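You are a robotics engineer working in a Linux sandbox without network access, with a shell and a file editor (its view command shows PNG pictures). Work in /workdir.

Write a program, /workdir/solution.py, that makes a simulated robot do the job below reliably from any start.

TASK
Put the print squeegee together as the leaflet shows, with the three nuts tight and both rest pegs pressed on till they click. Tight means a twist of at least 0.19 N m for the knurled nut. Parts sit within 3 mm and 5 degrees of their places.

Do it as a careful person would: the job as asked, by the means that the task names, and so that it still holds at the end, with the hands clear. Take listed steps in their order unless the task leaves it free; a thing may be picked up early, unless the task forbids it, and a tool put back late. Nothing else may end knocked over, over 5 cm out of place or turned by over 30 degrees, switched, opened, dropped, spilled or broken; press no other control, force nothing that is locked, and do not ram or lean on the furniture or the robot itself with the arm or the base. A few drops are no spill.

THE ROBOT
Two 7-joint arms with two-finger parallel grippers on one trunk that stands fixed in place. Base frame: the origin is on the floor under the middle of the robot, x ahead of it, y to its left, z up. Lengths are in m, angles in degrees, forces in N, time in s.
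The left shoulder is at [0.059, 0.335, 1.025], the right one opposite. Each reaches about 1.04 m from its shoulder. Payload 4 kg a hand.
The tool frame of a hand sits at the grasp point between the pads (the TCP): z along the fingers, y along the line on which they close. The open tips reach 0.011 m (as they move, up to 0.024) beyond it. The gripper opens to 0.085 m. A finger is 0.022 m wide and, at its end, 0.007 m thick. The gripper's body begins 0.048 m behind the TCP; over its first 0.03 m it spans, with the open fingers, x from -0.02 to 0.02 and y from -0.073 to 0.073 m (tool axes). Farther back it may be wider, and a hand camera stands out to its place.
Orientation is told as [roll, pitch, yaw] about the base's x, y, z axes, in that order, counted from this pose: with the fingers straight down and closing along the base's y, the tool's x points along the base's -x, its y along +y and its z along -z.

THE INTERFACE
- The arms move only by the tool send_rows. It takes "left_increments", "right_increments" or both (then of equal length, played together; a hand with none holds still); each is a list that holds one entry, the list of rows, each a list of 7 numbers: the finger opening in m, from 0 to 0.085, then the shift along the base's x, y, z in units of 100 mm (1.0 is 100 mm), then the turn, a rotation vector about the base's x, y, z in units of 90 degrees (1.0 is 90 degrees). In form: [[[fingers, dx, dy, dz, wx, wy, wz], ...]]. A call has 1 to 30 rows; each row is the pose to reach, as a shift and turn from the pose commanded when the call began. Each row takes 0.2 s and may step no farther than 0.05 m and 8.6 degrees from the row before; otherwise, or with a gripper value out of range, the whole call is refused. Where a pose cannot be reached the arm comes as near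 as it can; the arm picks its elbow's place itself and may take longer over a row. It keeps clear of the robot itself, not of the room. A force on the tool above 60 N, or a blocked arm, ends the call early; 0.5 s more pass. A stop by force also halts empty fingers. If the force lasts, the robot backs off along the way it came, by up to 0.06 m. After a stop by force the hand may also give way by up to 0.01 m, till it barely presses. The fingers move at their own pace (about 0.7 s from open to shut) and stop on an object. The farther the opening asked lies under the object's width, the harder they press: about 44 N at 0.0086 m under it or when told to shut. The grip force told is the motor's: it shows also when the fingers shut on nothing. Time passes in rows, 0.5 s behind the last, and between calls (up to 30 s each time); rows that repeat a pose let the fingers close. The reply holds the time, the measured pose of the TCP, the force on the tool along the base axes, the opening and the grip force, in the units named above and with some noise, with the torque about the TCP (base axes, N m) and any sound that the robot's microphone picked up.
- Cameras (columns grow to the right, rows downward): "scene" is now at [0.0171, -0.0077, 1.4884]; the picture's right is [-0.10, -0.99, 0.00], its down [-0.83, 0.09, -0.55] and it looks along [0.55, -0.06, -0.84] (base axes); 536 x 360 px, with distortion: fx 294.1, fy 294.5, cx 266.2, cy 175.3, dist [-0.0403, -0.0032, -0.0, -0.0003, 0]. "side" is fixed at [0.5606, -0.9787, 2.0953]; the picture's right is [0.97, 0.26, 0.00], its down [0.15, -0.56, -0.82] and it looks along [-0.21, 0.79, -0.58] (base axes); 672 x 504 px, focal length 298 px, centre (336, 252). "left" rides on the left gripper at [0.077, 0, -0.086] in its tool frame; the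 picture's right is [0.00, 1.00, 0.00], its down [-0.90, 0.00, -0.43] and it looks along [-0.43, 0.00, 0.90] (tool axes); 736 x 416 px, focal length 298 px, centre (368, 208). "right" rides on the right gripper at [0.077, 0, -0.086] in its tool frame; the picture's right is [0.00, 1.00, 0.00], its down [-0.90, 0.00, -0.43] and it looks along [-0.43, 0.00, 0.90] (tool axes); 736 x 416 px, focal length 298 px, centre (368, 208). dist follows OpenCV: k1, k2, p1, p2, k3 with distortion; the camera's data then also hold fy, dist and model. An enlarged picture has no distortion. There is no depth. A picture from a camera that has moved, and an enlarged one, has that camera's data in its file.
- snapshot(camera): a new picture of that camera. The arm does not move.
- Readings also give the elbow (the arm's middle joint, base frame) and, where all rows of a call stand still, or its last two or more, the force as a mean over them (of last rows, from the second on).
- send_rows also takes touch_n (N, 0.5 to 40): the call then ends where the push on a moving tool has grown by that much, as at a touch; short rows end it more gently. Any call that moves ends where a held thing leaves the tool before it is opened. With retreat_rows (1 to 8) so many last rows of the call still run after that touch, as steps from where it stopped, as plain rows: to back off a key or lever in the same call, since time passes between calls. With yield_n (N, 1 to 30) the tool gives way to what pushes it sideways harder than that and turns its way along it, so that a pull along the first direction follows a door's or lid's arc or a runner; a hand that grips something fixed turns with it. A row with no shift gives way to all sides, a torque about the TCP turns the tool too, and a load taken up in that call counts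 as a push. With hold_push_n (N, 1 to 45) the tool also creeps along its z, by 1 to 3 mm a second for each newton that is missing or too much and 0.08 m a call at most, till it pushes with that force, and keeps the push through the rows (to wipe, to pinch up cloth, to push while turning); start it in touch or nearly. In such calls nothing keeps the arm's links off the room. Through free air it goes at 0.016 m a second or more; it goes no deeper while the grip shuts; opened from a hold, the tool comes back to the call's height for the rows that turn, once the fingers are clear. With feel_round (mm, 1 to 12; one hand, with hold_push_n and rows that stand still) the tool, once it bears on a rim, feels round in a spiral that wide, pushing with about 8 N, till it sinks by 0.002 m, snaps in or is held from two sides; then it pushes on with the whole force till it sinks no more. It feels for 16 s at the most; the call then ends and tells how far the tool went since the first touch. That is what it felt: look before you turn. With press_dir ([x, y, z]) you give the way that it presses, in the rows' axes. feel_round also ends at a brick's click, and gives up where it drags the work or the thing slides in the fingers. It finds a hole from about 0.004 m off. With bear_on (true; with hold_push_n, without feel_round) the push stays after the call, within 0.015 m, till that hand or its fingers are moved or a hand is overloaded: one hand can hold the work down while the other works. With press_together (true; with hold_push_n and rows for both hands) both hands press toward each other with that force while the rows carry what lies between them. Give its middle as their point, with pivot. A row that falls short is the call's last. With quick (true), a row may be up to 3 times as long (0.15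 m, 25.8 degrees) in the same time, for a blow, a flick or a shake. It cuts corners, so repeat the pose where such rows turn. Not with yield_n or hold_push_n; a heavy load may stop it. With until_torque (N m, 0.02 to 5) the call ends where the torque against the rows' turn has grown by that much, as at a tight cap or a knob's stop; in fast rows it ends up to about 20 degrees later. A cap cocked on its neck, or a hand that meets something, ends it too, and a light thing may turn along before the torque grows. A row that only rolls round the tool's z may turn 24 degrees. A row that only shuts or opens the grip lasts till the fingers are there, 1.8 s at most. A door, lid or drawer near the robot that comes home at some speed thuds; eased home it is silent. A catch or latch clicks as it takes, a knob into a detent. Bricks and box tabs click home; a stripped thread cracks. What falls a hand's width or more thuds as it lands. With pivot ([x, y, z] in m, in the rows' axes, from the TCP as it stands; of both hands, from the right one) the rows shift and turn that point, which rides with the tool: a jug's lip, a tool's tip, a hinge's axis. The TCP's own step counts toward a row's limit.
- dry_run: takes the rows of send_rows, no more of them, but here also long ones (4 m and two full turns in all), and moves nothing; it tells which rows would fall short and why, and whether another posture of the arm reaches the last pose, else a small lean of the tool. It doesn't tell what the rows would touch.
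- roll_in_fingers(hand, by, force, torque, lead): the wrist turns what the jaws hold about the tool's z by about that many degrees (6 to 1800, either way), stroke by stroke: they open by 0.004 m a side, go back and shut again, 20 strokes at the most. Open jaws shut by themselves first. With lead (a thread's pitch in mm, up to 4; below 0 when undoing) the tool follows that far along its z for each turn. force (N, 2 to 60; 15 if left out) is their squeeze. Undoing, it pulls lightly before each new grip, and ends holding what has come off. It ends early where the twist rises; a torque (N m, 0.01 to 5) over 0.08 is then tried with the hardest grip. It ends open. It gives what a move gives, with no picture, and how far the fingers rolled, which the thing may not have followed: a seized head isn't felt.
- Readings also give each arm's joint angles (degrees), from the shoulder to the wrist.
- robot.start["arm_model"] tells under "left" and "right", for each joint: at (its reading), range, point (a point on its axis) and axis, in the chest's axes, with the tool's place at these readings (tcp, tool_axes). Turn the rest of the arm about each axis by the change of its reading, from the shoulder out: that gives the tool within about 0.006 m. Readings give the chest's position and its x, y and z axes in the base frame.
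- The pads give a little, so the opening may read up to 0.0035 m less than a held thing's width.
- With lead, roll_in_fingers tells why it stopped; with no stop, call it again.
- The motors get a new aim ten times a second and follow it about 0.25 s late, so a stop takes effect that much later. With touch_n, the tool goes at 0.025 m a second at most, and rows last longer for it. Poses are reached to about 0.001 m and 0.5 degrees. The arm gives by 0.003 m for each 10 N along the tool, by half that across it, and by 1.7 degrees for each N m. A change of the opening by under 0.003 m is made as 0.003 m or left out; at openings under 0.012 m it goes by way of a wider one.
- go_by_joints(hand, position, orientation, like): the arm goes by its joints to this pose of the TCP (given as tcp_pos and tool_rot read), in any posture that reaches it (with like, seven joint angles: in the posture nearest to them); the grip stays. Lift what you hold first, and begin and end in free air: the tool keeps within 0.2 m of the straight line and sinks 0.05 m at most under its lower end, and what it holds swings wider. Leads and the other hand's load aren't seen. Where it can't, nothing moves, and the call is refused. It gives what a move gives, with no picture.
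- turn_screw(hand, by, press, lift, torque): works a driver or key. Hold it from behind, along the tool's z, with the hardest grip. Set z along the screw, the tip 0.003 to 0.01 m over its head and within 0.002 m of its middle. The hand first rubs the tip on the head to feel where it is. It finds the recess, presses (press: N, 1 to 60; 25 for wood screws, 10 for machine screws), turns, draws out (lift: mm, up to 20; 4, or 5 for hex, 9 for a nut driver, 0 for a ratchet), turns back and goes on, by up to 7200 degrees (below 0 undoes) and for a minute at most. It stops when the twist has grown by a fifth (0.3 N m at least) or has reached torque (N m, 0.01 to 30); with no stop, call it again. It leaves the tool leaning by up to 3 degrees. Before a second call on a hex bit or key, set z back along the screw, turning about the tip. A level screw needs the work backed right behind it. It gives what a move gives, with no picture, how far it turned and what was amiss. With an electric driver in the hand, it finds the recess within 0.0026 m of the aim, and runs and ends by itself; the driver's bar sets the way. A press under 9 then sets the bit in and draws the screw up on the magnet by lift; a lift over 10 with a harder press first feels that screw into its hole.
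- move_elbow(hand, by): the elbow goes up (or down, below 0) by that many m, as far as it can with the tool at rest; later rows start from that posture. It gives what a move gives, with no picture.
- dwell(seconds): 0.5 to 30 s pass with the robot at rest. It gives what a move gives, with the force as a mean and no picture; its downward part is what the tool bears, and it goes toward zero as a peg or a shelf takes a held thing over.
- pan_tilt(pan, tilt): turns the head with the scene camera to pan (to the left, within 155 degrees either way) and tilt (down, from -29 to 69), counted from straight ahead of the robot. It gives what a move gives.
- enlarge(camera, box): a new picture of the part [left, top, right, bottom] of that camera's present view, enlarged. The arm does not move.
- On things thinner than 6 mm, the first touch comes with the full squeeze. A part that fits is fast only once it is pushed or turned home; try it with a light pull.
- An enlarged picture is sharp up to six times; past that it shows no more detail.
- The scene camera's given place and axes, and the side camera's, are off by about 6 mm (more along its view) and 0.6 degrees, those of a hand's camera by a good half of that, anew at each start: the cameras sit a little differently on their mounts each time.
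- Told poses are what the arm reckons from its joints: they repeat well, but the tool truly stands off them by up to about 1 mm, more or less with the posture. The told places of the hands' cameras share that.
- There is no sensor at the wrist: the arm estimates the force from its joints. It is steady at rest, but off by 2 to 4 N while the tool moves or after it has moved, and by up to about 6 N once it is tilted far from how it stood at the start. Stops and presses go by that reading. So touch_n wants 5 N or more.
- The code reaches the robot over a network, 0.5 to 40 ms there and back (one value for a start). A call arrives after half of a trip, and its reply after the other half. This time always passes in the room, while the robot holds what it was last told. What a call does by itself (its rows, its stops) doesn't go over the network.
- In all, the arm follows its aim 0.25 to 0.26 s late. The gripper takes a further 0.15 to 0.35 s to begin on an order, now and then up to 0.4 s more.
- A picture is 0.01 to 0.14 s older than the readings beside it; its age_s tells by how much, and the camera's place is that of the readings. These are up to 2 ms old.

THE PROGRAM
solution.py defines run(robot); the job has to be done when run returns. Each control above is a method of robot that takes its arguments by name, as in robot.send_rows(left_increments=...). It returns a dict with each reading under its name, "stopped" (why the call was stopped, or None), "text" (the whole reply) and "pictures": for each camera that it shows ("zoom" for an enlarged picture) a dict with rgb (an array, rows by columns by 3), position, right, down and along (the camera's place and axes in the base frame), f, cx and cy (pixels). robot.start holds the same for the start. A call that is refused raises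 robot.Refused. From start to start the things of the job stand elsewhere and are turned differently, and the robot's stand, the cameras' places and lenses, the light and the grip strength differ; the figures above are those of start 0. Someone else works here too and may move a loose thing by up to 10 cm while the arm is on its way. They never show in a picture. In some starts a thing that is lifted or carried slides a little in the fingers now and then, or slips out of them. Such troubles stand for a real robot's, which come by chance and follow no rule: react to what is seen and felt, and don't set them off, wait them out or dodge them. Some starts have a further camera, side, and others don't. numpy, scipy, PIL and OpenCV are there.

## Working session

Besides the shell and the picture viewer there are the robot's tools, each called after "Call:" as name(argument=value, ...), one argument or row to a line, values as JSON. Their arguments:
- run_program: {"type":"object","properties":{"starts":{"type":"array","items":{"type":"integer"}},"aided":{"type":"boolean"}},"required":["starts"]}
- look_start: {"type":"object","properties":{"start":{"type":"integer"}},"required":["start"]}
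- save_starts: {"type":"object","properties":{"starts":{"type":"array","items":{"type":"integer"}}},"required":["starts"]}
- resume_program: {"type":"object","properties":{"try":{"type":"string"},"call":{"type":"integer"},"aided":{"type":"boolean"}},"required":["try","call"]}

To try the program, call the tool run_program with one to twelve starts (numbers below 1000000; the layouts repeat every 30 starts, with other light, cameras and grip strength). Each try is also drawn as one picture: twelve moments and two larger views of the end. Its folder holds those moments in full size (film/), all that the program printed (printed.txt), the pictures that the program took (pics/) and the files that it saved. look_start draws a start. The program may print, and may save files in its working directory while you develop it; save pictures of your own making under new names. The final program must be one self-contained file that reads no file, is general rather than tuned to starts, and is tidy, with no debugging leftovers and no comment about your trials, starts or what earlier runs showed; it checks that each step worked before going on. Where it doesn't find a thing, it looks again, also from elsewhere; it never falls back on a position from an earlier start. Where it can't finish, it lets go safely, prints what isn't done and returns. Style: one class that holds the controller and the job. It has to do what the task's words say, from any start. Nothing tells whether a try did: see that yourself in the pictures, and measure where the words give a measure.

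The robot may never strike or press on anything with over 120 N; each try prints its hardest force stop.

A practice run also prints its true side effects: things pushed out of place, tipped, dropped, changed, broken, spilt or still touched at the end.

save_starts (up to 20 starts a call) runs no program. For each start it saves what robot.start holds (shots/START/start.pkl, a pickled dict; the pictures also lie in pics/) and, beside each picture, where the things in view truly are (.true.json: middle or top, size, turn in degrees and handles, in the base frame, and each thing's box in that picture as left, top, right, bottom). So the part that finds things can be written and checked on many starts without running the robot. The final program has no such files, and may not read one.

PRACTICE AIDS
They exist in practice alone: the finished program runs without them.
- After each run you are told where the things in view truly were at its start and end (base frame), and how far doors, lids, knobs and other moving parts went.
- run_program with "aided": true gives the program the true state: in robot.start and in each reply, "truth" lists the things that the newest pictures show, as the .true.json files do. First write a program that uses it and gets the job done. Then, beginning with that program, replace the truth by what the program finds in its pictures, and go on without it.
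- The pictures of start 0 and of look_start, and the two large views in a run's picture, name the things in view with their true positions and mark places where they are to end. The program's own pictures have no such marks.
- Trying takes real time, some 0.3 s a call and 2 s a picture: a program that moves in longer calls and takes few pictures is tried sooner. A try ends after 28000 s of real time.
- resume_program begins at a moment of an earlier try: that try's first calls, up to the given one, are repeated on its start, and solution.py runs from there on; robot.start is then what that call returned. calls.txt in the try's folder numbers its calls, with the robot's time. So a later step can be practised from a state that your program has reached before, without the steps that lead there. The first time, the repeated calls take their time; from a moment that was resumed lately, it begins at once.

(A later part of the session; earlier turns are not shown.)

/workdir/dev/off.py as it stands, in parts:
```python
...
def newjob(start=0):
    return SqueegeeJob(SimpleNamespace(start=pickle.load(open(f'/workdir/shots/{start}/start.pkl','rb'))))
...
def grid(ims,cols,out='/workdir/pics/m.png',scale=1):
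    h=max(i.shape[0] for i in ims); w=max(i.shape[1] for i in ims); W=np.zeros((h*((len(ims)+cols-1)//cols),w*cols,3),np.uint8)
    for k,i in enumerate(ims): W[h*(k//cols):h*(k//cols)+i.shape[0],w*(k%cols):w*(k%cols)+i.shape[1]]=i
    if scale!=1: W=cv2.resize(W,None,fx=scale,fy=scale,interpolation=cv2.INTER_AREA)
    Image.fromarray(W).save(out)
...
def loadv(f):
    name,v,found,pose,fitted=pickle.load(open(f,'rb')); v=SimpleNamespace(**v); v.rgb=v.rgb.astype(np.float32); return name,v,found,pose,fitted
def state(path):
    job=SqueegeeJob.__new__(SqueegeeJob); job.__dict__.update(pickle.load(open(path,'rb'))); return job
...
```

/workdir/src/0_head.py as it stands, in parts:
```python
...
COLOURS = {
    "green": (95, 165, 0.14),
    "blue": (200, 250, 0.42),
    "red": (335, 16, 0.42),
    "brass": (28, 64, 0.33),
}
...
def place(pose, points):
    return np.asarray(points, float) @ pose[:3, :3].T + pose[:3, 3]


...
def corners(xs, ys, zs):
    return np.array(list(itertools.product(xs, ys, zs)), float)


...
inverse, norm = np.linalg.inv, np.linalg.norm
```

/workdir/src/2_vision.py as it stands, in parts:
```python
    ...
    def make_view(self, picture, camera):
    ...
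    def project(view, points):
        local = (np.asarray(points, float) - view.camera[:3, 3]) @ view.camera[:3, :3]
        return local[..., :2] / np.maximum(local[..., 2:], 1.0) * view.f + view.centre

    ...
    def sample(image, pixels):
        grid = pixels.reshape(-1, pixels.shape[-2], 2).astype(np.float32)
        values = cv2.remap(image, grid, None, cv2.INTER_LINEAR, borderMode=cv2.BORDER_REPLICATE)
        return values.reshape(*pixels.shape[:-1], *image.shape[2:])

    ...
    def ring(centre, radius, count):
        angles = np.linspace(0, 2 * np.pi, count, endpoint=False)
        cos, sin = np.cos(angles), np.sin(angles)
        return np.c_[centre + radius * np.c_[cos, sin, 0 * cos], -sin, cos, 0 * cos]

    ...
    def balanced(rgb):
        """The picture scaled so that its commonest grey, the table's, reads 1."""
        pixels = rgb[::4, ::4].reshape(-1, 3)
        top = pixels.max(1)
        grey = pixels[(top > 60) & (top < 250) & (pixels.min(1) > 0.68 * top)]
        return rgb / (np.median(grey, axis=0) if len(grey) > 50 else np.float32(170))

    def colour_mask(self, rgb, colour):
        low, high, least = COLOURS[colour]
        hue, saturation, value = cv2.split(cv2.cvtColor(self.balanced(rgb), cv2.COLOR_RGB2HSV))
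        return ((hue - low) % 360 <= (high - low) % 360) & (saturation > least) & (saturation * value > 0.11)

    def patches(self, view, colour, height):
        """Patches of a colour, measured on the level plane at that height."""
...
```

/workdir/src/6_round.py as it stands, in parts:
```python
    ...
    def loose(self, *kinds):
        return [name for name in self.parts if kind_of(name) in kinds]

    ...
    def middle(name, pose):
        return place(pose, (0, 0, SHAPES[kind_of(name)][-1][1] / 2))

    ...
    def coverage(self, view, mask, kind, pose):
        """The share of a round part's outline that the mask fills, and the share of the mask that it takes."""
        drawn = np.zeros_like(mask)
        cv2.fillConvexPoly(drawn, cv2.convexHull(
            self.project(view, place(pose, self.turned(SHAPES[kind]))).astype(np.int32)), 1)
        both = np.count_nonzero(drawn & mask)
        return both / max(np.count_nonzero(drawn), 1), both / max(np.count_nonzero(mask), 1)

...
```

```bash
cd /workdir && cat src/7_fit.py src/8_job.py dev/tail.py dev/mk.sh dev/full.py dev/sub.py dev/rep.sh dev/log.sh
```

```text
    # ---------------------------------------------------------------- the nuts and pegs

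    def upright_pose(self, hand, point, roll):
        """The hand's pose, straight down with its TCP over a point, at about this roll of the wrist."""
        poses = [stance(point, yaw) for yaw in range(-180, 180, 15)]
        return min(poses, key=lambda pose: abs(self.arm_shape(hand, pose)[2] - roll))

    def post_effort(self, hand, x, y):
        return self.effort(hand, self.upright_pose(hand, place(self.parts["handle"], (x, y, 55)), 0))

    def bring_over(self, hand, x, y, top, roll):
        """Brings the held nut or peg just above a stud or pin. Returns the TCP's height over the part's foot."""
        held = self.held[hand]
        yaw = heading(self.upright_pose(hand, place(self.parts["handle"], (x, y, 55)), roll))

        def over(gap):
            tool = stance(place(self.parts["handle"], (x, y, top + gap)), yaw)
            return tool @ frame(-held.pose[:3, 3])

        focus = corners((x - 9, x + 9), (y - 9, y + 9), (TUBE_TOP, top))
        self.inspect(hand, "handle", over(0), focus=focus)
        view = self.look_past(hand, place(self.parts["handle"], focus))
        outline = lambda eye: self.post_outline(x, y, TUBE_TOP, top, eye, 0.35)
        found, match = self.fit([view], outline, self.parts["handle"], (1, 1, 0, 0, 0, 0), (1.2, 0.8, 0.5))
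        self.note("inspect", "handle", match, view, found, self.parts["handle"])
        if match > 0.6:
            self.parts["handle"] = found
        self.travel(hand, over(10))
        self.measure_hold(hand)
        self.require(lean(stance((0, 0, 0), 0) @ held.pose) < 5 and norm(held.pose[:2, 3]) < 4,
                     f"the {held.name} sits askew in the fingers")
        self.settle(hand, over(5))
        self.note("aim", difference(self.pose(hand), over(5)), "hold", held.pose[:3, 3], np.array(self.arm_shape(hand, self.pose(hand))), self.now[hand + "_joint angles"])
        return held.pose[2, 3]

    def arm_gap(self, poses):
        """The least distance between the middles of the two arms, with the hands at these poses."""
        left, right = (np.vstack([np.linspace(start, end, 8) for start, end in itertools.pairwise(
            (*self.arm_joints(hand, poses[hand]), place(poses[hand], (0, 0, -200))))]) for hand in HANDS)
        return norm(left[:, None] - right, axis=2).min()

    def plan_hold(self, worker, holder, x):
        """Cost and pose of the hand that bears on the handle, clear of the arm that turns the nut on this stud."""
        handle, body = self.parts["handle"], self.hand_points(0)
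        swept = self.as_obstacles(handle @ frame((x, 0, SEATS["nut"])), self.part_boxes("turning hand"))
        turning, options = stance(place(handle, (x, 0, 55)), 0), []
        spots = [spot for spot in (-112, -80, 10, 80, 112) if abs(spot - x) > 90]
        for spot, aside, tilt, spin in itertools.product(spots, (-60, -30, 0, 30, 60), (24, 32, 40, 46), range(0, 360, 30)):
            pose = frame(yaw=heading(handle) + aside, tilt=tilt * np.sign(spot - x)) @ stance((0, 0, 0), spin)
            tips = place(pose, corners((-FINGER_WIDTH / 2, FINGER_WIDTH / 2), (-7, 7), [self.tip_reach(0)]))
            pose[:3, 3] = place(handle, (spot, 36, TUBE_TOP)) - tips[tips[:, 2] < tips[:, 2].min() + 0.1].mean(0)
            if self.effort(holder, pose) < np.inf:
                gap = self.arm_gap({worker: turning, holder: pose})
                room = min(self.clearance(place(pose, body), swept), gap - 160, 55)
                options.append((self.effort(holder, pose) - room + tilt / 5 + (spin % 90 > 0) * 2, room, pose))
        for cost, room, pose in sorted(options, key=lambda option: option[0]):
            if room > 20 and self.room_at(raised(pose, 6), 0) > 4:
                return cost, pose
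        return np.inf, None

    def plan_nut(self, x):
        """The hand that turns the nut on this stud, and the one that holds the handle meanwhile."""
        def cost(hands):
            fetches = ("nut", x) in self.fitted or any(self.upright_grip(hands[0], name) is not None for name in self.loose("nut"))
            return self.post_effort(hands[0], x, 0) + self.plan_hold(*hands, x)[0] + 15 * (not fetches)

        least, hands = min((cost(hands), hands) for hands in (HANDS, HANDS[::-1]))
        self.require(least < np.inf, "the hands have no room at the stud")
        return hands

    def height_on_post(self, hand, kind, x, y, near):
        """How far above its seat the nut or peg on this post sits."""
        focus = corners((x - 16, x + 16), (y - 16, y + 16), (SEATS[kind], SEATS[kind] + 28))
        self.jaws[hand] = WIDE_OPEN
        self.inspect(hand, "handle", near, focus=focus)
        handle, outline = self.parts["handle"], self.outline_of(kind)
        view = self.look(hand, place(handle, focus))
        seats = [handle @ frame((x, y, SEATS[kind] + height)) for height in (0, 3, 6, 9)]
        found, match = max((self.fit([view], outline, seat, (0.3, 0.3, 3, 0, 0, 0)) for seat in seats),
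                           key=lambda fit: fit[1])
        self.note("inspect", kind, match, view, found, seats[0])
        if match < 0.6:
            self.fitted.remove((kind, x))
            raise RuntimeError(f"the {kind} did not stay on")
        return found[2, 3] - seats[0][2, 3]

    def hold_handle(self, worker, holder, x):
        _, pose = self.plan_hold(worker, holder, x)
        self.require(pose is not None, "no hand can hold the handle")
        self.parts["turning hand"] = self.parts["handle"] @ frame((x, 0, SEATS["nut"]))
        self.jaws[holder] = 0
        self.travel(holder, raised(pose, 18))
        self.settle(holder, raised(pose, 18))
        short = self.lower_to(holder, pose[2, 3] - 6, 6)
        self.note("hold at", short - 6, self.arm_gap({h: self.pose(h) for h in HANDS}), np.array(self.arm_shape(holder, self.pose(holder))))
        self.require(abs(short - 6) < 4.5, "the fingers did not find the handle's top")
        self.send(holder, [((0, 0, 0), (0, 0, 0))] * 5, hold_push_n=12, press_dir=[0, 0, -1], bear_on=True)

    def roll(self, hand, by, **options):
        """Turns the nut between the fingers. Tells whether its twist rose to the torque asked for."""
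        reply = self.ask("roll_in_fingers", hand=hand, by=by, lead=PITCH, **options)
        self.note("roll", by, options, R(reply, hand), self.now[hand + "_joint angles"], TR(self, hand))
        self.jaws[hand] = self.opening(hand)
        return "twist" in (reply["stopped"] or ""), reply.get("fingers rolled", 0)

    def start_nut(self, hand, x):
        """Sets a nut on the stud and gives it the first turn."""
        name = self.take_upright(hand, "nut")
        for _ in range(3):
            on_stud = self.bring_over(hand, x, 0, STUD_TOP, 100) + self.parts["handle"][2, 3] + STUD_TOP
            gap = self.lower_to(hand, on_stud - 8, 6, 1) - 8
            self.note("on stud", gap, self.now[hand + "_ft_force"])
            self.check_hold(hand)
            if abs(gap) < 3:
                self.held[hand] = None
                del self.parts[name]
                self.fitted.add(("nut", x))
                self.roll(hand, 360)
                self.lift(hand, 30)
                self.unwind(hand)
                return
            self.lift(hand, 20)
        raise RuntimeError("the nut does not find the stud")

    def fit_nut(self, x):
        worker, holder = self.plan_nut(x)
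        if ("nut", x) not in self.fitted:
            self.start_nut(worker, x)
        self.use(worker)

        def round_nut(height):
            top = place(self.parts["handle"], (x, 0, SEATS["nut"] + height + SHAPES["nut"][-1][1]))
            return self.grip("nut", top, heading(self.upright_pose(worker, top, 100)), 0, STANDING_GRIP["nut"] - 1)

        height = self.height_on_post(worker, "nut", x, 0, round_nut(5))
        tool = round_nut(max(height, 0))
        self.jaws[worker] = self.width_of("nut") + ROUND_SPARE
        self.travel(worker, raised(tool, 20))
        self.settle(worker, raised(tool, 20))
        self.require(self.lower_to(worker, tool[2, 3], pace=3) < 2, "the fingers met something over the nut")
        self.hold_handle(worker, holder, x)
        left, tight = 360 * (height / PITCH + 2.5), False
        while left > 30 and not tight:
            tight, rolled = self.roll(worker, int(min(left, 1080)), torque=TIGHT_TORQUE)
            left -= max(rolled, 120)
        if tight:
            self.roll(worker, 25, torque=1.3 * TIGHT_TORQUE)
        self.lift(holder, 30)
        self.lift(worker, 30)
        self.park(holder)
        del self.parts["turning hand"]
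        self.unwind(worker)
        self.require(self.height_on_post(worker, "nut", x, 0, tool) < 2, "the nut is not down on the bar")
        self.require(tight, "the nut does not come tight")

    def push_peg(self, hand, x):
        """Slides a peg over the pin and pushes it down."""
        name = self.take_upright(hand, "peg")
        for _ in range(3):
            seated = self.bring_over(hand, x, PIN_Y, PIN_TOP, 0) + self.parts["handle"][2, 3] + SEATS["peg"]
            gap = self.lower_to(hand, seated - 4, 7, 1) - 4
            self.note("on pin", gap)
            self.check_hold(hand)
            if -2.5 < gap < 7:
                reply = self.lift(hand, -gap - 6, 1, touch_n=24)
                self.note("pushed", self.pose(hand)[2, 3] - seated, self.now[hand + "_ft_force"], reply.get("heard"))
                self.lift(hand, 4)
                self.release(hand)
                del self.parts[name]
                self.fitted.add(("peg", x))
                return
            self.lift(hand, 20)
        raise RuntimeError("the peg does not find the pin")

    def fit_peg(self, x):
        hand = min(HANDS, key=lambda hand: self.post_effort(hand, x, PIN_Y))
        if ("peg", x) not in self.fitted:
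            self.push_peg(hand, x)
        self.use(hand)
        top = (x, PIN_Y, SEATS["peg"] + SHAPES["peg"][-1][1])
        near = self.upright_pose(hand, place(self.parts["handle"], top), 0)
        self.height_on_post(hand, "peg", x, PIN_Y, near)
        gap = self.press_on(hand, place(self.parts["handle"], top), heading(near), 38)
        self.require(abs(gap) < 2, "the peg is not home")

    # ---------------------------------------------------------------- the job

    def reach_needed(self, handle):
        """How far from the nearer shoulder the farthest stud or pin of a handle at this pose is."""
        posts = place(handle, [(x, y, 0) for kind in POSTS for x, y in POSTS[kind]])[:, :2]
        return np.min([norm(posts - self.shoulder[hand][:2], axis=1) for hand in HANDS], axis=0).max()

    def has_headroom(self, handle):
        if "leaflet" not in self.parts:
            return True
        sweep = np.vstack([self.ring((x, 0, z), 102, 24)[:, :3] for x in STUDS for z in (125, 220)])
        return self.clearance(place(handle, sweep), self.as_obstacles(self.parts["leaflet"], self.part_boxes("leaflet"))) > 5

    def places_for_handle(self, reach):
        """Poses for the handle, free but for nuts and pegs, that need no more than this reach; the nearest first."""
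        handle, body = self.parts["handle"], self.skin(FOOTPRINT, 10)
        obstacles = self.obstacles(["handle"] + self.loose(*SHAPES))
        moves = corners(np.arange(-240, 121, 10), np.arange(-200, 201, 10), (0, -10, 10, -20, 20))
        for x, y, yaw in moves[np.argsort(norm(moves * (1, 1, 2), axis=1))]:
            pose = frame((x, y, 0)) @ handle @ frame(yaw=yaw)
            if self.reach_needed(pose) < reach and self.on_map(self.bare, place(pose, body)).min() > 5:
                if self.clearance(place(pose, body), obstacles) > 8 and self.has_headroom(pose):
                    yield pose

    def plan_handle(self):
        """A better place for the handle, and the hand and the grip that take it there."""
        width, depth = self.width_of("handle"), 6 if self.fitted else 13
        for reach in (EASY_REACH - 9, EASY_REACH - 2):
            places = list(itertools.islice(self.places_for_handle(reach), 40))
            for target in sorted(places, key=lambda pose: len(self.in_the_way(pose))):
                options, gone = [], ["handle"] + self.in_the_way(target)
                for hand, x, yaw, tilt in itertools.product(HANDS, (-22, 22), (0, 180), (0, -12, 12, 24)):
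                    grip = self.grip("handle", (x, TUBE_Y[1] - width / 2, TUBE_TOP), yaw, tilt, depth)
                    tools = (self.parts["handle"] @ grip, target @ grip)
                    cost = sum(self.effort(hand, tool) for tool in tools) + abs(tilt)
                    if cost < np.inf and min(self.room_at(tool, width + 12, gone) for tool in tools) > 2:
                        options.append((cost, target, hand, grip))
                if options:
                    return min(options, key=lambda option: option[0])[1:]
        raise RuntimeError("there is no better place for the handle")

    def draw_handle_near(self):
        """Moves the handle if it lies where the hands can't work on all of it."""
        if self.reach_needed(self.parts["handle"]) < EASY_REACH and self.has_headroom(self.parts["handle"]):
            return
        target, hand, grip = self.plan_handle()
        self.note("draw handle", hand, p6(self.parts["handle"]), p6(target))
        self.parts["place for handle"] = target
        for name in self.in_the_way(target):
            self.shift(name)
        self.use(hand)
        self.jaws[hand] = WIDE_OPEN
        self.inspect(hand, "handle", self.parts["handle"] @ grip)
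        self.pick(hand, "handle", self.parts["handle"] @ grip, 12)
        self.set_down(hand, target, measure=False)
        self.inspect(hand, "handle", target @ grip)
        del self.parts["place for handle"]

    def let_go(self):
        """Lifts both hands off the work, and puts back whatever they hold."""
        for hand in HANDS:
            if self.table is not None and self.pose(hand)[2, 3] < self.table + 90:
                self.lift(hand, 30)
                self.unwind(hand)
        for hand in HANDS:
            if self.grips_still(hand):
                self.set_down(hand, self.parts[self.held[hand].name], measure=False)
        for hand in sorted(HANDS, key=lambda hand: self.pose(hand)[2, 2], reverse=True):
            self.park(hand)
            self.parts.pop("turning hand", None)

    def attempt(self, action):
        try:
            action()
        except (RuntimeError, self.robot.Refused) as trouble:
            print("Setback:", trouble)
            self.note("SETBACK", str(trouble), [f.name for f in traceback.extract_tb(trouble.__traceback__)][1:-1])
            return False
        return True

    def work_at(self, step, action):
        """Does one step of the leaflet; after a setback, looks round afresh and tries again."""
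        def again():
            self.let_go()
            self.survey()

        for tries in range(12):
            if tries and not self.attempt(again):
                continue
            if self.attempt(action):
                self.done.add(step)
                return True
        return False

    def fit_part(self, step):
        self.draw_handle_near()
        for name in self.in_the_way(self.parts["handle"]) if step == "rubber" else ():
            self.shift(name)
        if step in PLATES:
            self.fit_plate(step)
        else:
            {"nut": self.fit_nut, "peg": self.fit_peg}[step[0]](step[1])

    def run(self):
        steps = [*PLATES, *((kind, x) for kind in POSTS for x, _ in POSTS[kind])]
        if any(self.attempt(self.prepare) for _ in range(4)):
            for step in steps:
                self.note("STEP", step if step in PLATES else list(step))
                if not self.work_at(step, partial(self.fit_part, step)):
                    break
        any(self.attempt(self.let_go) for _ in range(3))
        missing = [step if step in PLATES else f"{step[0]} at {step[1]:+.0f} mm" for step in steps if step not in self.done]
        print("Not done: " + ", ".join(missing) if missing else "The squeegee is put together.")


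def run(robot):
    SqueegeeJob(robot).run()

# ---------------- development only
import pickle, time, traceback
np.set_printoptions(precision=2, suppress=True, linewidth=200)
OUT=open('out.txt','w')
def P(*a): print(*a,file=OUT); OUT.flush()
def p6(T): return np.r_[T[:3,3],Rotation.from_matrix(T[:3,:3]).as_euler('xyz',degrees=True)]
def seed(job, truth):
    k={'nut':0,'peg':0}; job.table=740.0
    for t in truth:
        g=frame(np.array(t['centre'])*1000,t['yaw']); n=t['name']
        if n=='squeegee handle': job.parts['handle']=g@frame((0,-21,-17))
        if n=='squeegee rubber': job.parts['rubber']=g@frame((0,11,4.5)); job.parts['rest of rubber']=g@frame((0,11,-16.5))
        if n=='clamp bar': job.parts['bar']=g@frame((0,0,3.5)); job.parts['rest of bar']=g@frame((0,0,-15.5))
        if n=='knurled nut': job.parts['nut %d'%k['nut']]=g@frame((0,0,-7)); k['nut']+=1
        if n=='rest peg': job.parts['peg %d'%k['peg']]=g@frame(tilt=90)@frame((0,0,-12)); k['peg']+=1
        if n=='leaflet': job.parts['leaflet']=g@frame((0,-96.5,-133))@nudge([0,0,0,-20,0,0])
    job.bare=np.full((218,233),70.,np.float32); job.clutter=np.zeros((218,233),np.uint8); xs,ys=np.meshgrid(np.arange(180,1050,4),np.arange(-480,450,4),indexing='ij'); job.bare=np.clip((xs-320-abs(ys))*0.707,0,70)
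def aided_start(robot):
    job=SqueegeeJob(robot)
    for h in HANDS: job.park(h)
    job.ask('pan_tilt',pan=-3,tilt=50); seed(job, job.ask('snapshot',camera='scene')['truth'])
    return job
def save(job,name='state.pkl'):
    pickle.dump({k:v for k,v in job.__dict__.items() if k not in('robot',) and not callable(v)},open(name,'wb'))
SHOTS=[]
def _note(self,*a):
    o=[]
    if a[0]=='STEP': save(self,'step%d.pkl'%len(self.done))
    if a[0] in('inspect','hold'):
        tag,name,match,view,found,pose=a
        im=view.rgb.copy(); im[view.hidden>0]=im[view.hidden>0]*0.75+(30,0,30); im=np.clip(im,0,255).astype(np.uint8)
        s=self.outline_of(name)(place(inverse(found),view.camera[:3,3]))
        for p in self.project(view,place(found,s[:,:3])): cv2.circle(im,tuple(int(v) for v in np.clip(p,-9999,9999)*16),14,(255,0,255),-1,cv2.LINE_AA,4)
        f='v%02d_%s_%s.jpg'%(len(SHOTS),tag,name.replace(' ','')); SHOTS.append(f); cv2.imwrite(f,im[...,::-1],[1,92])
        pickle.dump((name,dict(view.__dict__,rgb=view.rgb.astype(np.float16)),found,pose,list(self.fitted)),open(f[:-3]+'pkl','wb'))
        P('%6.1f'%self.now['t'],f,'match %.2f'%match,'change',p6(inverse(pose)@found),'at',p6(found)); return
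    P('%6.1f'%self.now['t'],*[np.round(np.hstack(x),2) if isinstance(x,tuple) else round(x,2) if isinstance(x,float) else x for x in a])
SqueegeeJob.note=_note
def resumed(robot,path,start):
    st=pickle.load(open(path,'rb')); job=SqueegeeJob.__new__(SqueegeeJob); job.__dict__.update(st); job.robot=robot; job.now.update(robot.start); return job
def R(r,h='right'):
    return 't %.1f stopped=%s pos %s F %s T %s w %.1f | %s'%(r['t'],r['stopped'],np.array(r[h+'_tcp_pos'])*1000,r[h+'_ft_force'],r[h+'_torque'],1000*r[h+'_gripper_width'],' / '.join(l for l in r['text'].split('\n') if not l.startswith(('left','right','t:','chest','head','stopped'))))

EXTRA=()
def TR(job,h): return '' if 'truth' not in job.now else [(t['name'][:10],t['centre'],t['yaw']) for t in job.ask('snapshot',camera=h).get('truth',[]) if t['name'] in('knurled nut','squeegee handle','rest peg') and t['centre'][2]>0.755]
def carry_on(robot,path,n=9):
    job=resumed(robot,path,0); job.__dict__.setdefault('unreached',[]); job.let_go(); job.survey()
    for step in [s for s in [*PLATES, *((kind, x) for kind in POSTS for x, _ in POSTS[kind])] if s not in job.done][:n]:
        job.note("STEP", step if step in PLATES else list(step))
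        if not job.work_at(step, partial(job.fit_part, step)): break
    job.let_go(); print(job.done)
import warnings; warnings.filterwarnings('ignore',message='Gimbal')
#!/bin/bash
# mk.sh [experiment files]: builds solution.py
cd /workdir; if [ $# -gt 0 ]; then cat src/[0-9]*.py dev/tail.py "$@" > solution.py; else cat src/[0-9]*.py > solution.py; fi; python3 -m py_compile solution.py

def sub(p,*pairs):
    p='/workdir/src/'+p; s=open(p).read()
    for a,b in zip(pairs[::2],pairs[1::2]):
        assert s.count(a)==1,(p,s.count(a),a)
        s=s.replace(a,b)
    open(p,'w').write(s)
def between(p,a,b,new):
    p='/workdir/src/'+p; s=open(p).read(); i=s.index(a); k=s.index(b,i+1) if b else len(s)
    open(p,'w').write(s[:i]+new+s[k:])
#!/bin/bash
# rep.sh NNN : short report of a batch
for d in $(ls -d /workdir/runs/$1_start* | sort -V); do echo "== $(basename $d): $(grep -v Setback $d/printed.txt | tail -2 | tr '\n' ' ' | cut -c1-200)"; grep "SETBACK" $d/out.txt | cut -c1-170 | head -${2:-6}; done
#!/bin/bash
# log.sh run from to [width]
grep -v "guess\|fits\|touch\|leaflet 0\|^ *[0-9.]* *\[\| roll " /workdir/runs/$1/out.txt | awk -v a=$2 -v b=$3 '$1>=a && $1<=b' | sed 's/survey {.*/survey/; s/  */ /g; s/\.jpg//' | cut -c1-${4:-150}
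```

View /workdir/start0/pics/000_scene.png

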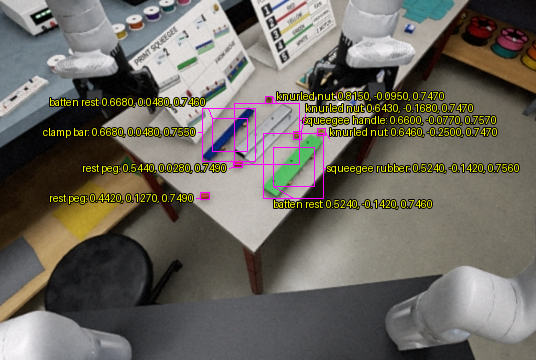

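```bash
cd /workdir && cat dev/off.py dev/e10.py dev/mont.py; ls runs | tail -22; ls shots | head -30 | tr '\n' ' '; cat runs/026_start11/printed.txt | tail -8; dev/rep.sh 026; dev/rep.sh 022 4
```

```text
"""offline helpers"""
import sys, glob, pickle, json, numpy as np, cv2
from PIL import Image
from types import SimpleNamespace
np.set_printoptions(precision=2, suppress=True, linewidth=180)
src=''.join(open(f).read() for f in sorted(glob.glob('/workdir/src/[0-9]*.py')))
exec(compile(src,'solution','exec'))
def newjob(start=0):
    return SqueegeeJob(SimpleNamespace(start=pickle.load(open(f'/workdir/shots/{start}/start.pkl','rb'))))
def overlay(job,view,outline,pose,im=None,k=1):
    if im is None:
        im=view.rgb.copy(); im[view.hidden>0]=im[view.hidden>0]*0.6+(40,0,40); im=cv2.resize(np.clip(im,0,255).astype(np.uint8),None,fx=k,fy=k,interpolation=cv2.INTER_CUBIC)
    s=outline(place(inverse(pose),view.camera[:3,3]))
    for p in job.project(view,place(pose,s[:,:3])):
        cv2.circle(im,tuple(int(v) for v in np.clip((p+.5)*k-.5,-9999,9999)*16),12,(255,0,255),-1,cv2.LINE_AA,4)
    return im
def grid(ims,cols,out='/workdir/pics/m.png',scale=1):
    h=max(i.shape[0] for i in ims); w=max(i.shape[1] for i in ims); W=np.zeros((h*((len(ims)+cols-1)//cols),w*cols,3),np.uint8)
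    for k,i in enumerate(ims): W[h*(k//cols):h*(k//cols)+i.shape[0],w*(k%cols):w*(k%cols)+i.shape[1]]=i
    if scale!=1: W=cv2.resize(W,None,fx=scale,fy=scale,interpolation=cv2.INTER_AREA)
    Image.fromarray(W).save(out)
def p6(T): return np.r_[T[:3,3],Rotation.from_matrix(T[:3,:3]).as_euler('xyz',degrees=True)]
_t=open('/workdir/dev/tail.py').read(); exec(_t[_t.index('def seed'):_t.index('def aided_start')])
def truth_of(s):
    th={}
    for c in ('scene','side','left','right'):
        try: L=json.load(open(f'/workdir/shots/{s}/pics/000_{c}.true.json'))['things']
        except FileNotFoundError: continue
        for t in L: th[(t['name'],tuple(t['centre']))]=t
    return list(th.values())
def seeded(s):
    j=newjob(s); seed(j,truth_of(s)); return j
def loadv(f):
    name,v,found,pose,fitted=pickle.load(open(f,'rb')); v=SimpleNamespace(**v); v.rgb=v.rgb.astype(np.float32); return name,v,found,pose,fitted
def state(path):
    job=SqueegeeJob.__new__(SqueegeeJob); job.__dict__.update(pickle.load(open(path,'rb'))); return job
SqueegeeJob.note=lambda self,*a: None
def mapimg(j,extra=()):
    k=3; im=np.zeros(j.bare.shape+(3,),np.uint8); im[...]=np.clip(j.bare*4+(j.bare>0)*50,0,255)[...,None]; im[j.clutter>0]=(120,0,0)
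    im=cv2.resize(im,None,fx=k,fy=k,interpolation=cv2.INTER_NEAREST)
    px=lambda p:((np.asarray(p)[:,:2]-np.array(WORK_AREA)[:,0])/MAP_CELL*k)[:,::-1].astype(np.int32)
    for n,p in j.parts.items():
        for b in j.part_boxes(n): cv2.polylines(im,[cv2.convexHull(px(place(p,b)))],True,(0,200,0) if 'rest' not in n else (255,160,0),1)
    for p in extra: cv2.polylines(im,[cv2.convexHull(px(place(p,FOOTPRINT)))],True,(255,0,255),1)
    for h in HANDS: cv2.polylines(im,[px(j.ring(j.shoulder[h],698,200))],True,(0,120,255),1)
    return im[::-1,::-1].copy()
def run(robot):
    job=resumed(robot,'/workdir/runs/026_start18/step5.pkl',0); h='right'
    def S(tag,r): P(tag,R(r,h)[:260],r[h+'_joint angles'],r[h+'_elbow'])
    S('start',job.ask('dwell',seconds=0.5))
    home=stance((410,-520,970),-70); job.move(h,home); S('home',job.now)
    try: S('joints',job.ask('go_by_joints',hand=h,position=job.now[h+'_tcp_pos'],orientation=job.now[h+'_tool_rot'],like=[-27,20,-66,87,18,85,60]))
    except robot.Refused as e: P('refused',e)
    for k in range(3): S('elbow',job.ask('move_elbow',hand=h,by=-0.05))
import sys,glob
from PIL import Image, ImageDraw
def mont(files, out, cols=2, scale=1.0):
    ims=[Image.open(f).convert('RGB') for f in files]
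    w=int(max(i.width for i in ims)*scale); h=int(max(i.height for i in ims)*scale)
    W=Image.new('RGB',(w*cols,h*((len(ims)+cols-1)//cols)))
    for k,(i,f) in enumerate(zip(ims,files)):
        i=i.resize((int(i.width*scale),int(i.height*scale)),Image.LANCZOS); ImageDraw.Draw(i).text((3,3),'/'.join(f.split('/')[-3:]).replace('pics/',''),fill=(255,255,0))
        W.paste(i,(w*(k%cols),h*(k//cols)))
    W.save(out)
if __name__=='__main__':
    mont(sys.argv[3:], 'pics/m.png', int(sys.argv[1]), float(sys.argv[2]))
018_start0
019_start0
020_start0
020_start4
021_start0
022_start11
022_start13
022_start15
022_start3
022_start4
022_start6
023_start11
024_start3
025_start3
026_start11
026_start12
026_start14
026_start18
026_start3
026_start4
027_start12
028_start18
0 1 10 11 12 13 14 15 16 17 18 19 2 3 4 5 6 7 8 9 Setback: no hand can take the peg 2 where it lies
Setback: no hand can take the peg 2 where it lies
Setback: no hand can take the peg 2 where it lies
Setback: no hand can take the peg 2 where it lies
Setback: no hand can take the peg 2 where it lies
Setback: no hand can take the peg 2 where it lies
Setback: no hand can take the peg 2 where it lies
Not done: rubber, bar, nut at -90 mm, nut at +0 mm, nut at +90 mm, peg at -45 mm, peg at +45 mm
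== 026_start3: The squeegee is put together. 
== 026_start4: The squeegee is put together. 
== 026_start11: Not done: rubber, bar, nut at -90 mm, nut at +0 mm, nut at +90 mm, peg at -45 mm, peg at +45 mm 
 119.9 SETBACK the peg 2 is not where it was seen ['fit_part', 'shift', 'inspect_round']
 141.2 SETBACK no hand can take the peg 2 where it lies ['fit_part', 'shift']
 163.6 SETBACK no hand can take the peg 2 where it lies ['fit_part', 'shift']
 185.6 SETBACK no hand can take the peg 2 where it lies ['fit_part', 'shift']
 207.4 SETBACK no hand can take the peg 2 where it lies ['fit_part', 'shift']
 229.3 SETBACK no hand can take the peg 2 where it lies ['fit_part', 'shift']
== 026_start12: The squeegee is put together. 
 429.6 SETBACK the nut 2 is not where it was seen ['fit_part', 'fit_nut', 'start_nut', 'take_upright', 'inspect_round']
 703.6 SETBACK the right arm was stopped on its way: stopped in row 5 (right hand): the held thing left the tool; the commanded pose is now the measured one ['fit_part', 
1076.9 SETBACK the peg is not home ['fit_part', 'fit_peg']
1208.8 SETBACK the peg is not home ['fit_part', 'fit_peg']
== 026_start14: The squeegee is put together. 
 767.4 SETBACK the nut 3 is not where it was seen ['fit_part', 'fit_nut', 'start_nut', 'take_upright', 'shift', 'inspect_round']
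1208.5 SETBACK the peg is not home ['fit_part', 'fit_peg']
== 026_start18: Not done: peg at -45 mm, peg at +45 mm 
1130.0 SETBACK the right arm does not reach its aim ['fit_part', 'fit_peg', 'push_peg', 'take_upright', 'pick']
1192.4 SETBACK the right arm does not reach its aim ['fit_part', 'fit_peg', 'push_peg', 'take_upright', 'pick']
1256.3 SETBACK the right arm does not reach its aim ['fit_part', 'fit_peg', 'push_peg', 'take_upright', 'pick']
1319.6 SETBACK the right arm does not reach its aim ['fit_part', 'fit_peg', 'push_peg', 'take_upright', 'pick']
1354.3 SETBACK the left arm does not reach its aim ['fit_part', 'fit_peg', 'push_peg', 'take_upright', 'shift', 'pick']
1381.0 SETBACK the right arm does not reach its aim ['fit_part', 'fit_peg', 'push_peg', 'take_upright', 'shift', 'pick']
== 022_start3: Not done: nut at +90 mm, peg at -45 mm, peg at +45 mm 
 229.1 SETBACK the nut 3 sits askew in the fingers ['fit_part', 'fit_nut', 'start_nut', 'bring_over']
 279.1 SETBACK the nut 3 has shifted in the fingers ['fit_part', 'fit_nut', 'start_nut', 'bring_over', 'measure_hold']
 652.2 SETBACK the right arm does not reach its aim ['fit_part', 'fit_nut', 'hold_handle', 'settle']
 695.2 SETBACK the right arm does not reach its aim ['fit_part', 'fit_nut', 'hold_handle', 'settle']
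== 022_start4: Not done: nut at -90 mm, nut at +0 mm, nut at +90 mm, peg at -45 mm, peg at +45 mm 
 299.6 SETBACK the right arm does not reach its aim ['fit_part', 'fit_nut', 'hold_handle', 'settle']
 343.4 SETBACK the right arm does not reach its aim ['fit_part', 'fit_nut', 'hold_handle', 'settle']
 384.7 SETBACK the right arm does not reach its aim ['fit_part', 'fit_nut', 'hold_handle', 'settle']
 427.1 SETBACK the right arm does not reach its aim ['fit_part', 'fit_nut', 'hold_handle', 'settle']
== 022_start6: The squeegee is put together. 
 130.9 SETBACK the right arm was stopped on its way: stopped in row 6 (right hand): the held thing left the tool; the commanded pose is now the measured one ['fit_part', 
 132.2 SETBACK the peg 2 slipped out of the fingers ['again', 'let_go']
 239.2 SETBACK the nut 2 sits askew in the fingers ['fit_part', 'fit_nut', 'start_nut', 'bring_over']
 812.9 SETBACK the right arm was stopped on its way: stopped in row 7 (right hand): the held thing left the tool; the commanded pose is now the measured one ['fit_part', 
== 022_start11: Not done: nut at +0 mm, nut at +90 mm, peg at -45 mm, peg at +45 mm 
 496.1 SETBACK the nut 2 is not where it was seen ['fit_part', 'fit_nut', 'start_nut', 'take_upright', 'inspect_round']
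 585.9 SETBACK the right arm does not reach its aim ['fit_part', 'fit_nut', 'hold_handle', 'settle']
 625.2 SETBACK the right arm does not reach its aim ['fit_part', 'fit_nut', 'hold_handle', 'settle']
 667.7 SETBACK the right arm does not reach its aim ['fit_part', 'fit_nut', 'hold_handle', 'settle']
== 022_start13:   self.note("inspect", name, match, view, found, self.parts[name]) The squeegee is put together. 
 125.0 SETBACK the peg 2 is not where it was seen ['fit_part', 'shift', 'inspect_round']
 221.4 SETBACK the right arm does not reach its aim ['fit_part', 'fit_plate', 'lay_plate', 'pick', 'settle']
== 022_start15: The squeegee is put together. 
1110.9 SETBACK the peg 1 is not where it was seen ['fit_part', 'fit_peg', 'push_peg', 'take_upright', 'shift', 'inspect_round']
```

```bash
cd /workdir && cat > dev/t8.py <<'EOF'
exec(open('/workdir/dev/off.py').read())
import os
ims=[]
for run in ('026_start3','026_start12','026_start14','026_start18','022_start6','022_start15'):
    fs=sorted(glob.glob(f'runs/{run}/pics/*.json'))
    j=state(f'runs/{run}/step6.pkl' if os.path.exists(f'runs/{run}/step6.pkl') else f'runs/{run}/step5.pkl')
    best=None
    for f in fs[::-1]:
        if 'true' in f: continue
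        d=json.load(open(f))
        if d['position'][2]>1.4 and d['f']<700: best=f;break
    rgb=np.array(Image.open(best[:-5]+'.png').convert('RGB')); d['rgb']=rgb
    v=j.make_view(d,'scene'); hsv=cv2.cvtColor(j.balanced(v.rgb),cv2.COLOR_RGB2HSV)
    out=[]
    for n,y in (('rest of rubber',-11),('rest of bar',0)):
        px=j.project(v,place(j.parts[n],corners(np.arange(-45,45,5),(y,),(3,)))); out.append(np.median(j.sample(hsv,px[None])[0],0))
        px=j.project(v,place(j.parts[n],corners((-60,60),np.arange(y-15,y+15,5),(12,)))); out.append(np.median(j.sample(hsv,px[None])[0],0))
    px=j.project(v,place(j.parts['handle'],np.vstack([j.ring((x,0,38),8,12)[:,:3] for x in (-90,0)]))); out.append(np.median(j.sample(hsv,px[None])[0],0))
    print(run,os.path.basename(best),rgb.shape,*out)
    m=j.colour_mask(v.rgb,'brass'); im=rgb.copy(); c=j.project(v,j.parts['handle'][:3,3]).astype(int)
    e=(cv2.dilate(m.astype(np.uint8),np.ones((3,3)))>0)&~m; im[e]=(255,0,255)
    x0=max(c[0]-110,0); y0=max(c[1]-70,0); ims.append(cv2.resize(im[y0:y0+150,x0:x0+220],None,fx=2,fy=2))
grid(ims,3)
EOF
python3 dev/t8.py
```

```text
026_start3 086_zoom.json (357, 536, 3) [132.8    0.57   1.11] [132.66   0.57   1.11] [222.47   0.9    0.74] [222.6    0.91   0.73] [222.69   0.04   1.04]
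026_start12 534_zoom.json (357, 536, 3) [42.06  0.25  1.34] [39.16  0.4   1.26] [42.25  0.28  1.31] [38.29  0.45  1.22] [41.87  0.72  0.69]
026_start14 538_zoom.json (357, 536, 3) [46.33  0.23  1.3 ] [39.66  0.38  1.22] [46.21  0.27  1.29] [39.2   0.44  1.19] [41.81  0.72  0.71]
026_start18 667_zoom.json (357, 536, 3) [40.98  0.25  1.37] [37.09  0.4   1.28] [41.28  0.31  1.33] [36.98  0.43  1.22] [42.49  0.7   0.71]
022_start6 398_zoom.json (357, 536, 3) [45.92  0.2   1.31] [41.42  0.37  1.23] [44.3   0.22  1.29] [38.69  0.41  1.19] [42.61  0.72  0.76]
022_start15 460_zoom.json (357, 536, 3) [46.48  0.2   1.31] [42.57  0.35  1.24] [46.02  0.23  1.29] [41.37  0.41  1.21] [40.37  0.65  0.8 ]
```

View /workdir/pics/m.png

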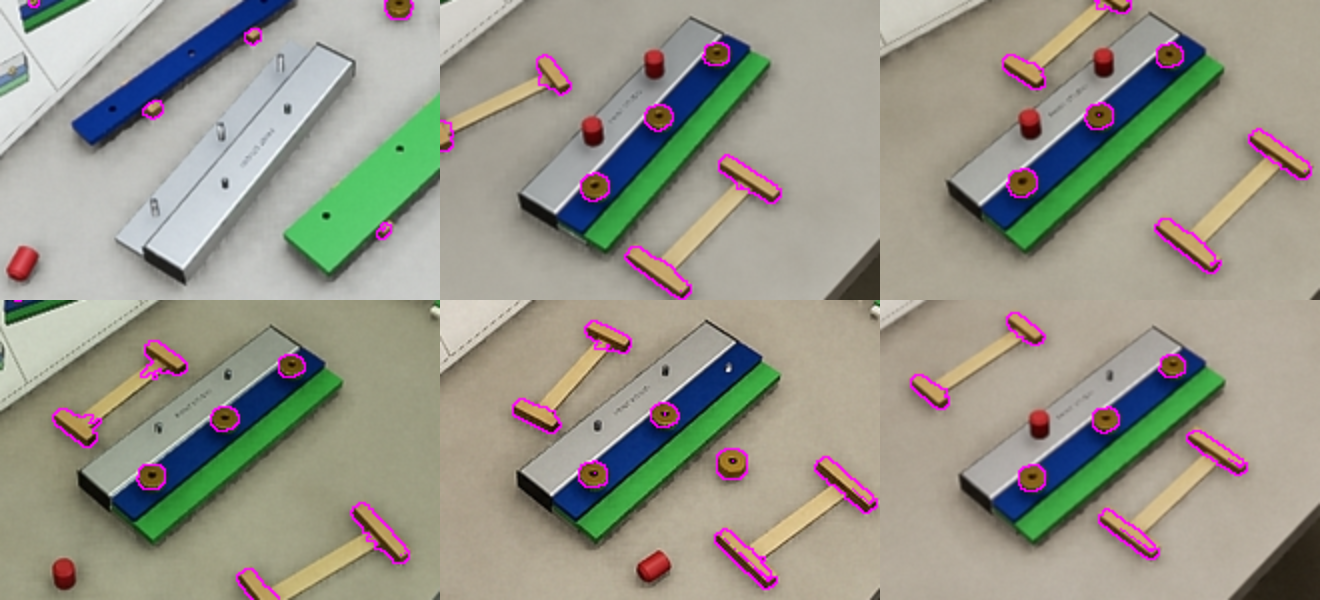

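```bash
cd /workdir && cat > dev/t8.py <<'EOF'
exec(open('/workdir/dev/off.py').read())
j=newjob(0); j.table=740
rows=[]
for f in sorted(glob.glob('runs/02[26]_*/v*_inspect_nut?.pkl')):
    name,v,found,pose,fitted=loadv(f); r=[]
    for s in (0.33,0.42,0.5):
        COLOURS['brass']=(28,64,s)
        ps=[p for p in j.patches(v,'brass',747) if p.area>100]
        if not ps: r.append(0); continue
        p=min(ps,key=lambda p:norm(p.middle-j.middle(name,found)))
        mask=cv2.fillConvexPoly(np.zeros_like(v.hidden),cv2.convexHull(p.contour),1)
        r.append(sum(j.coverage(v,mask,'nut',found)))
    rows.append(r)
rows=np.array(rows); print(len(rows),np.percentile(rows,[0,5,25,50],axis=0))
for run in sorted(glob.glob('runs/026_*')):
    j=state(run+'/step0.pkl')
    for f in sorted(glob.glob(run+'/pics/*.json'))[::-1]:
        if 'true' in f or int(f.split('/')[-1][:3])>105: continue
        d=json.load(open(f))
        if d['position'][2]>1.4 and d['f']<700: break
    d['rgb']=np.array(Image.open(f[:-5]+'.png').convert('RGB')); v=j.make_view(d,'scene'); o=[]
    for s in (0.33,0.42,0.5):
        COLOURS['brass']=(28,64,s); ps=j.patches(v,'brass',749)
        o.append([round(min(ps,key=lambda p:norm(p.middle-j.middle(n,j.parts[n]))).area) for n in j.loose('nut')])
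    print(run,o)
EOF
python3 dev/t8.py
```

```text
78 [[1.95 1.94 1.94]
 [1.95 1.95 1.95]
 [1.95 1.96 1.96]
 [1.96 1.96 1.96]]
runs/026_start11 [[590, 559, 532], [524, 530, 508], [493, 479, 481]]
runs/026_start12 [[545, 543, 547], [495, 489, 476], [441, 458, 428]]
runs/026_start14 [[551, 534, 537], [480, 471, 495], [403, 447, 439]]
runs/026_start18 [[569, 560, 555], [542, 514, 501], [476, 470, 458]]
runs/026_start3 [[543, 518, 511], [490, 467, 449], [427, 418, 424]]
runs/026_start4 [[512, 527, 496], [463, 468, 448], [412, 407, 370]]
```

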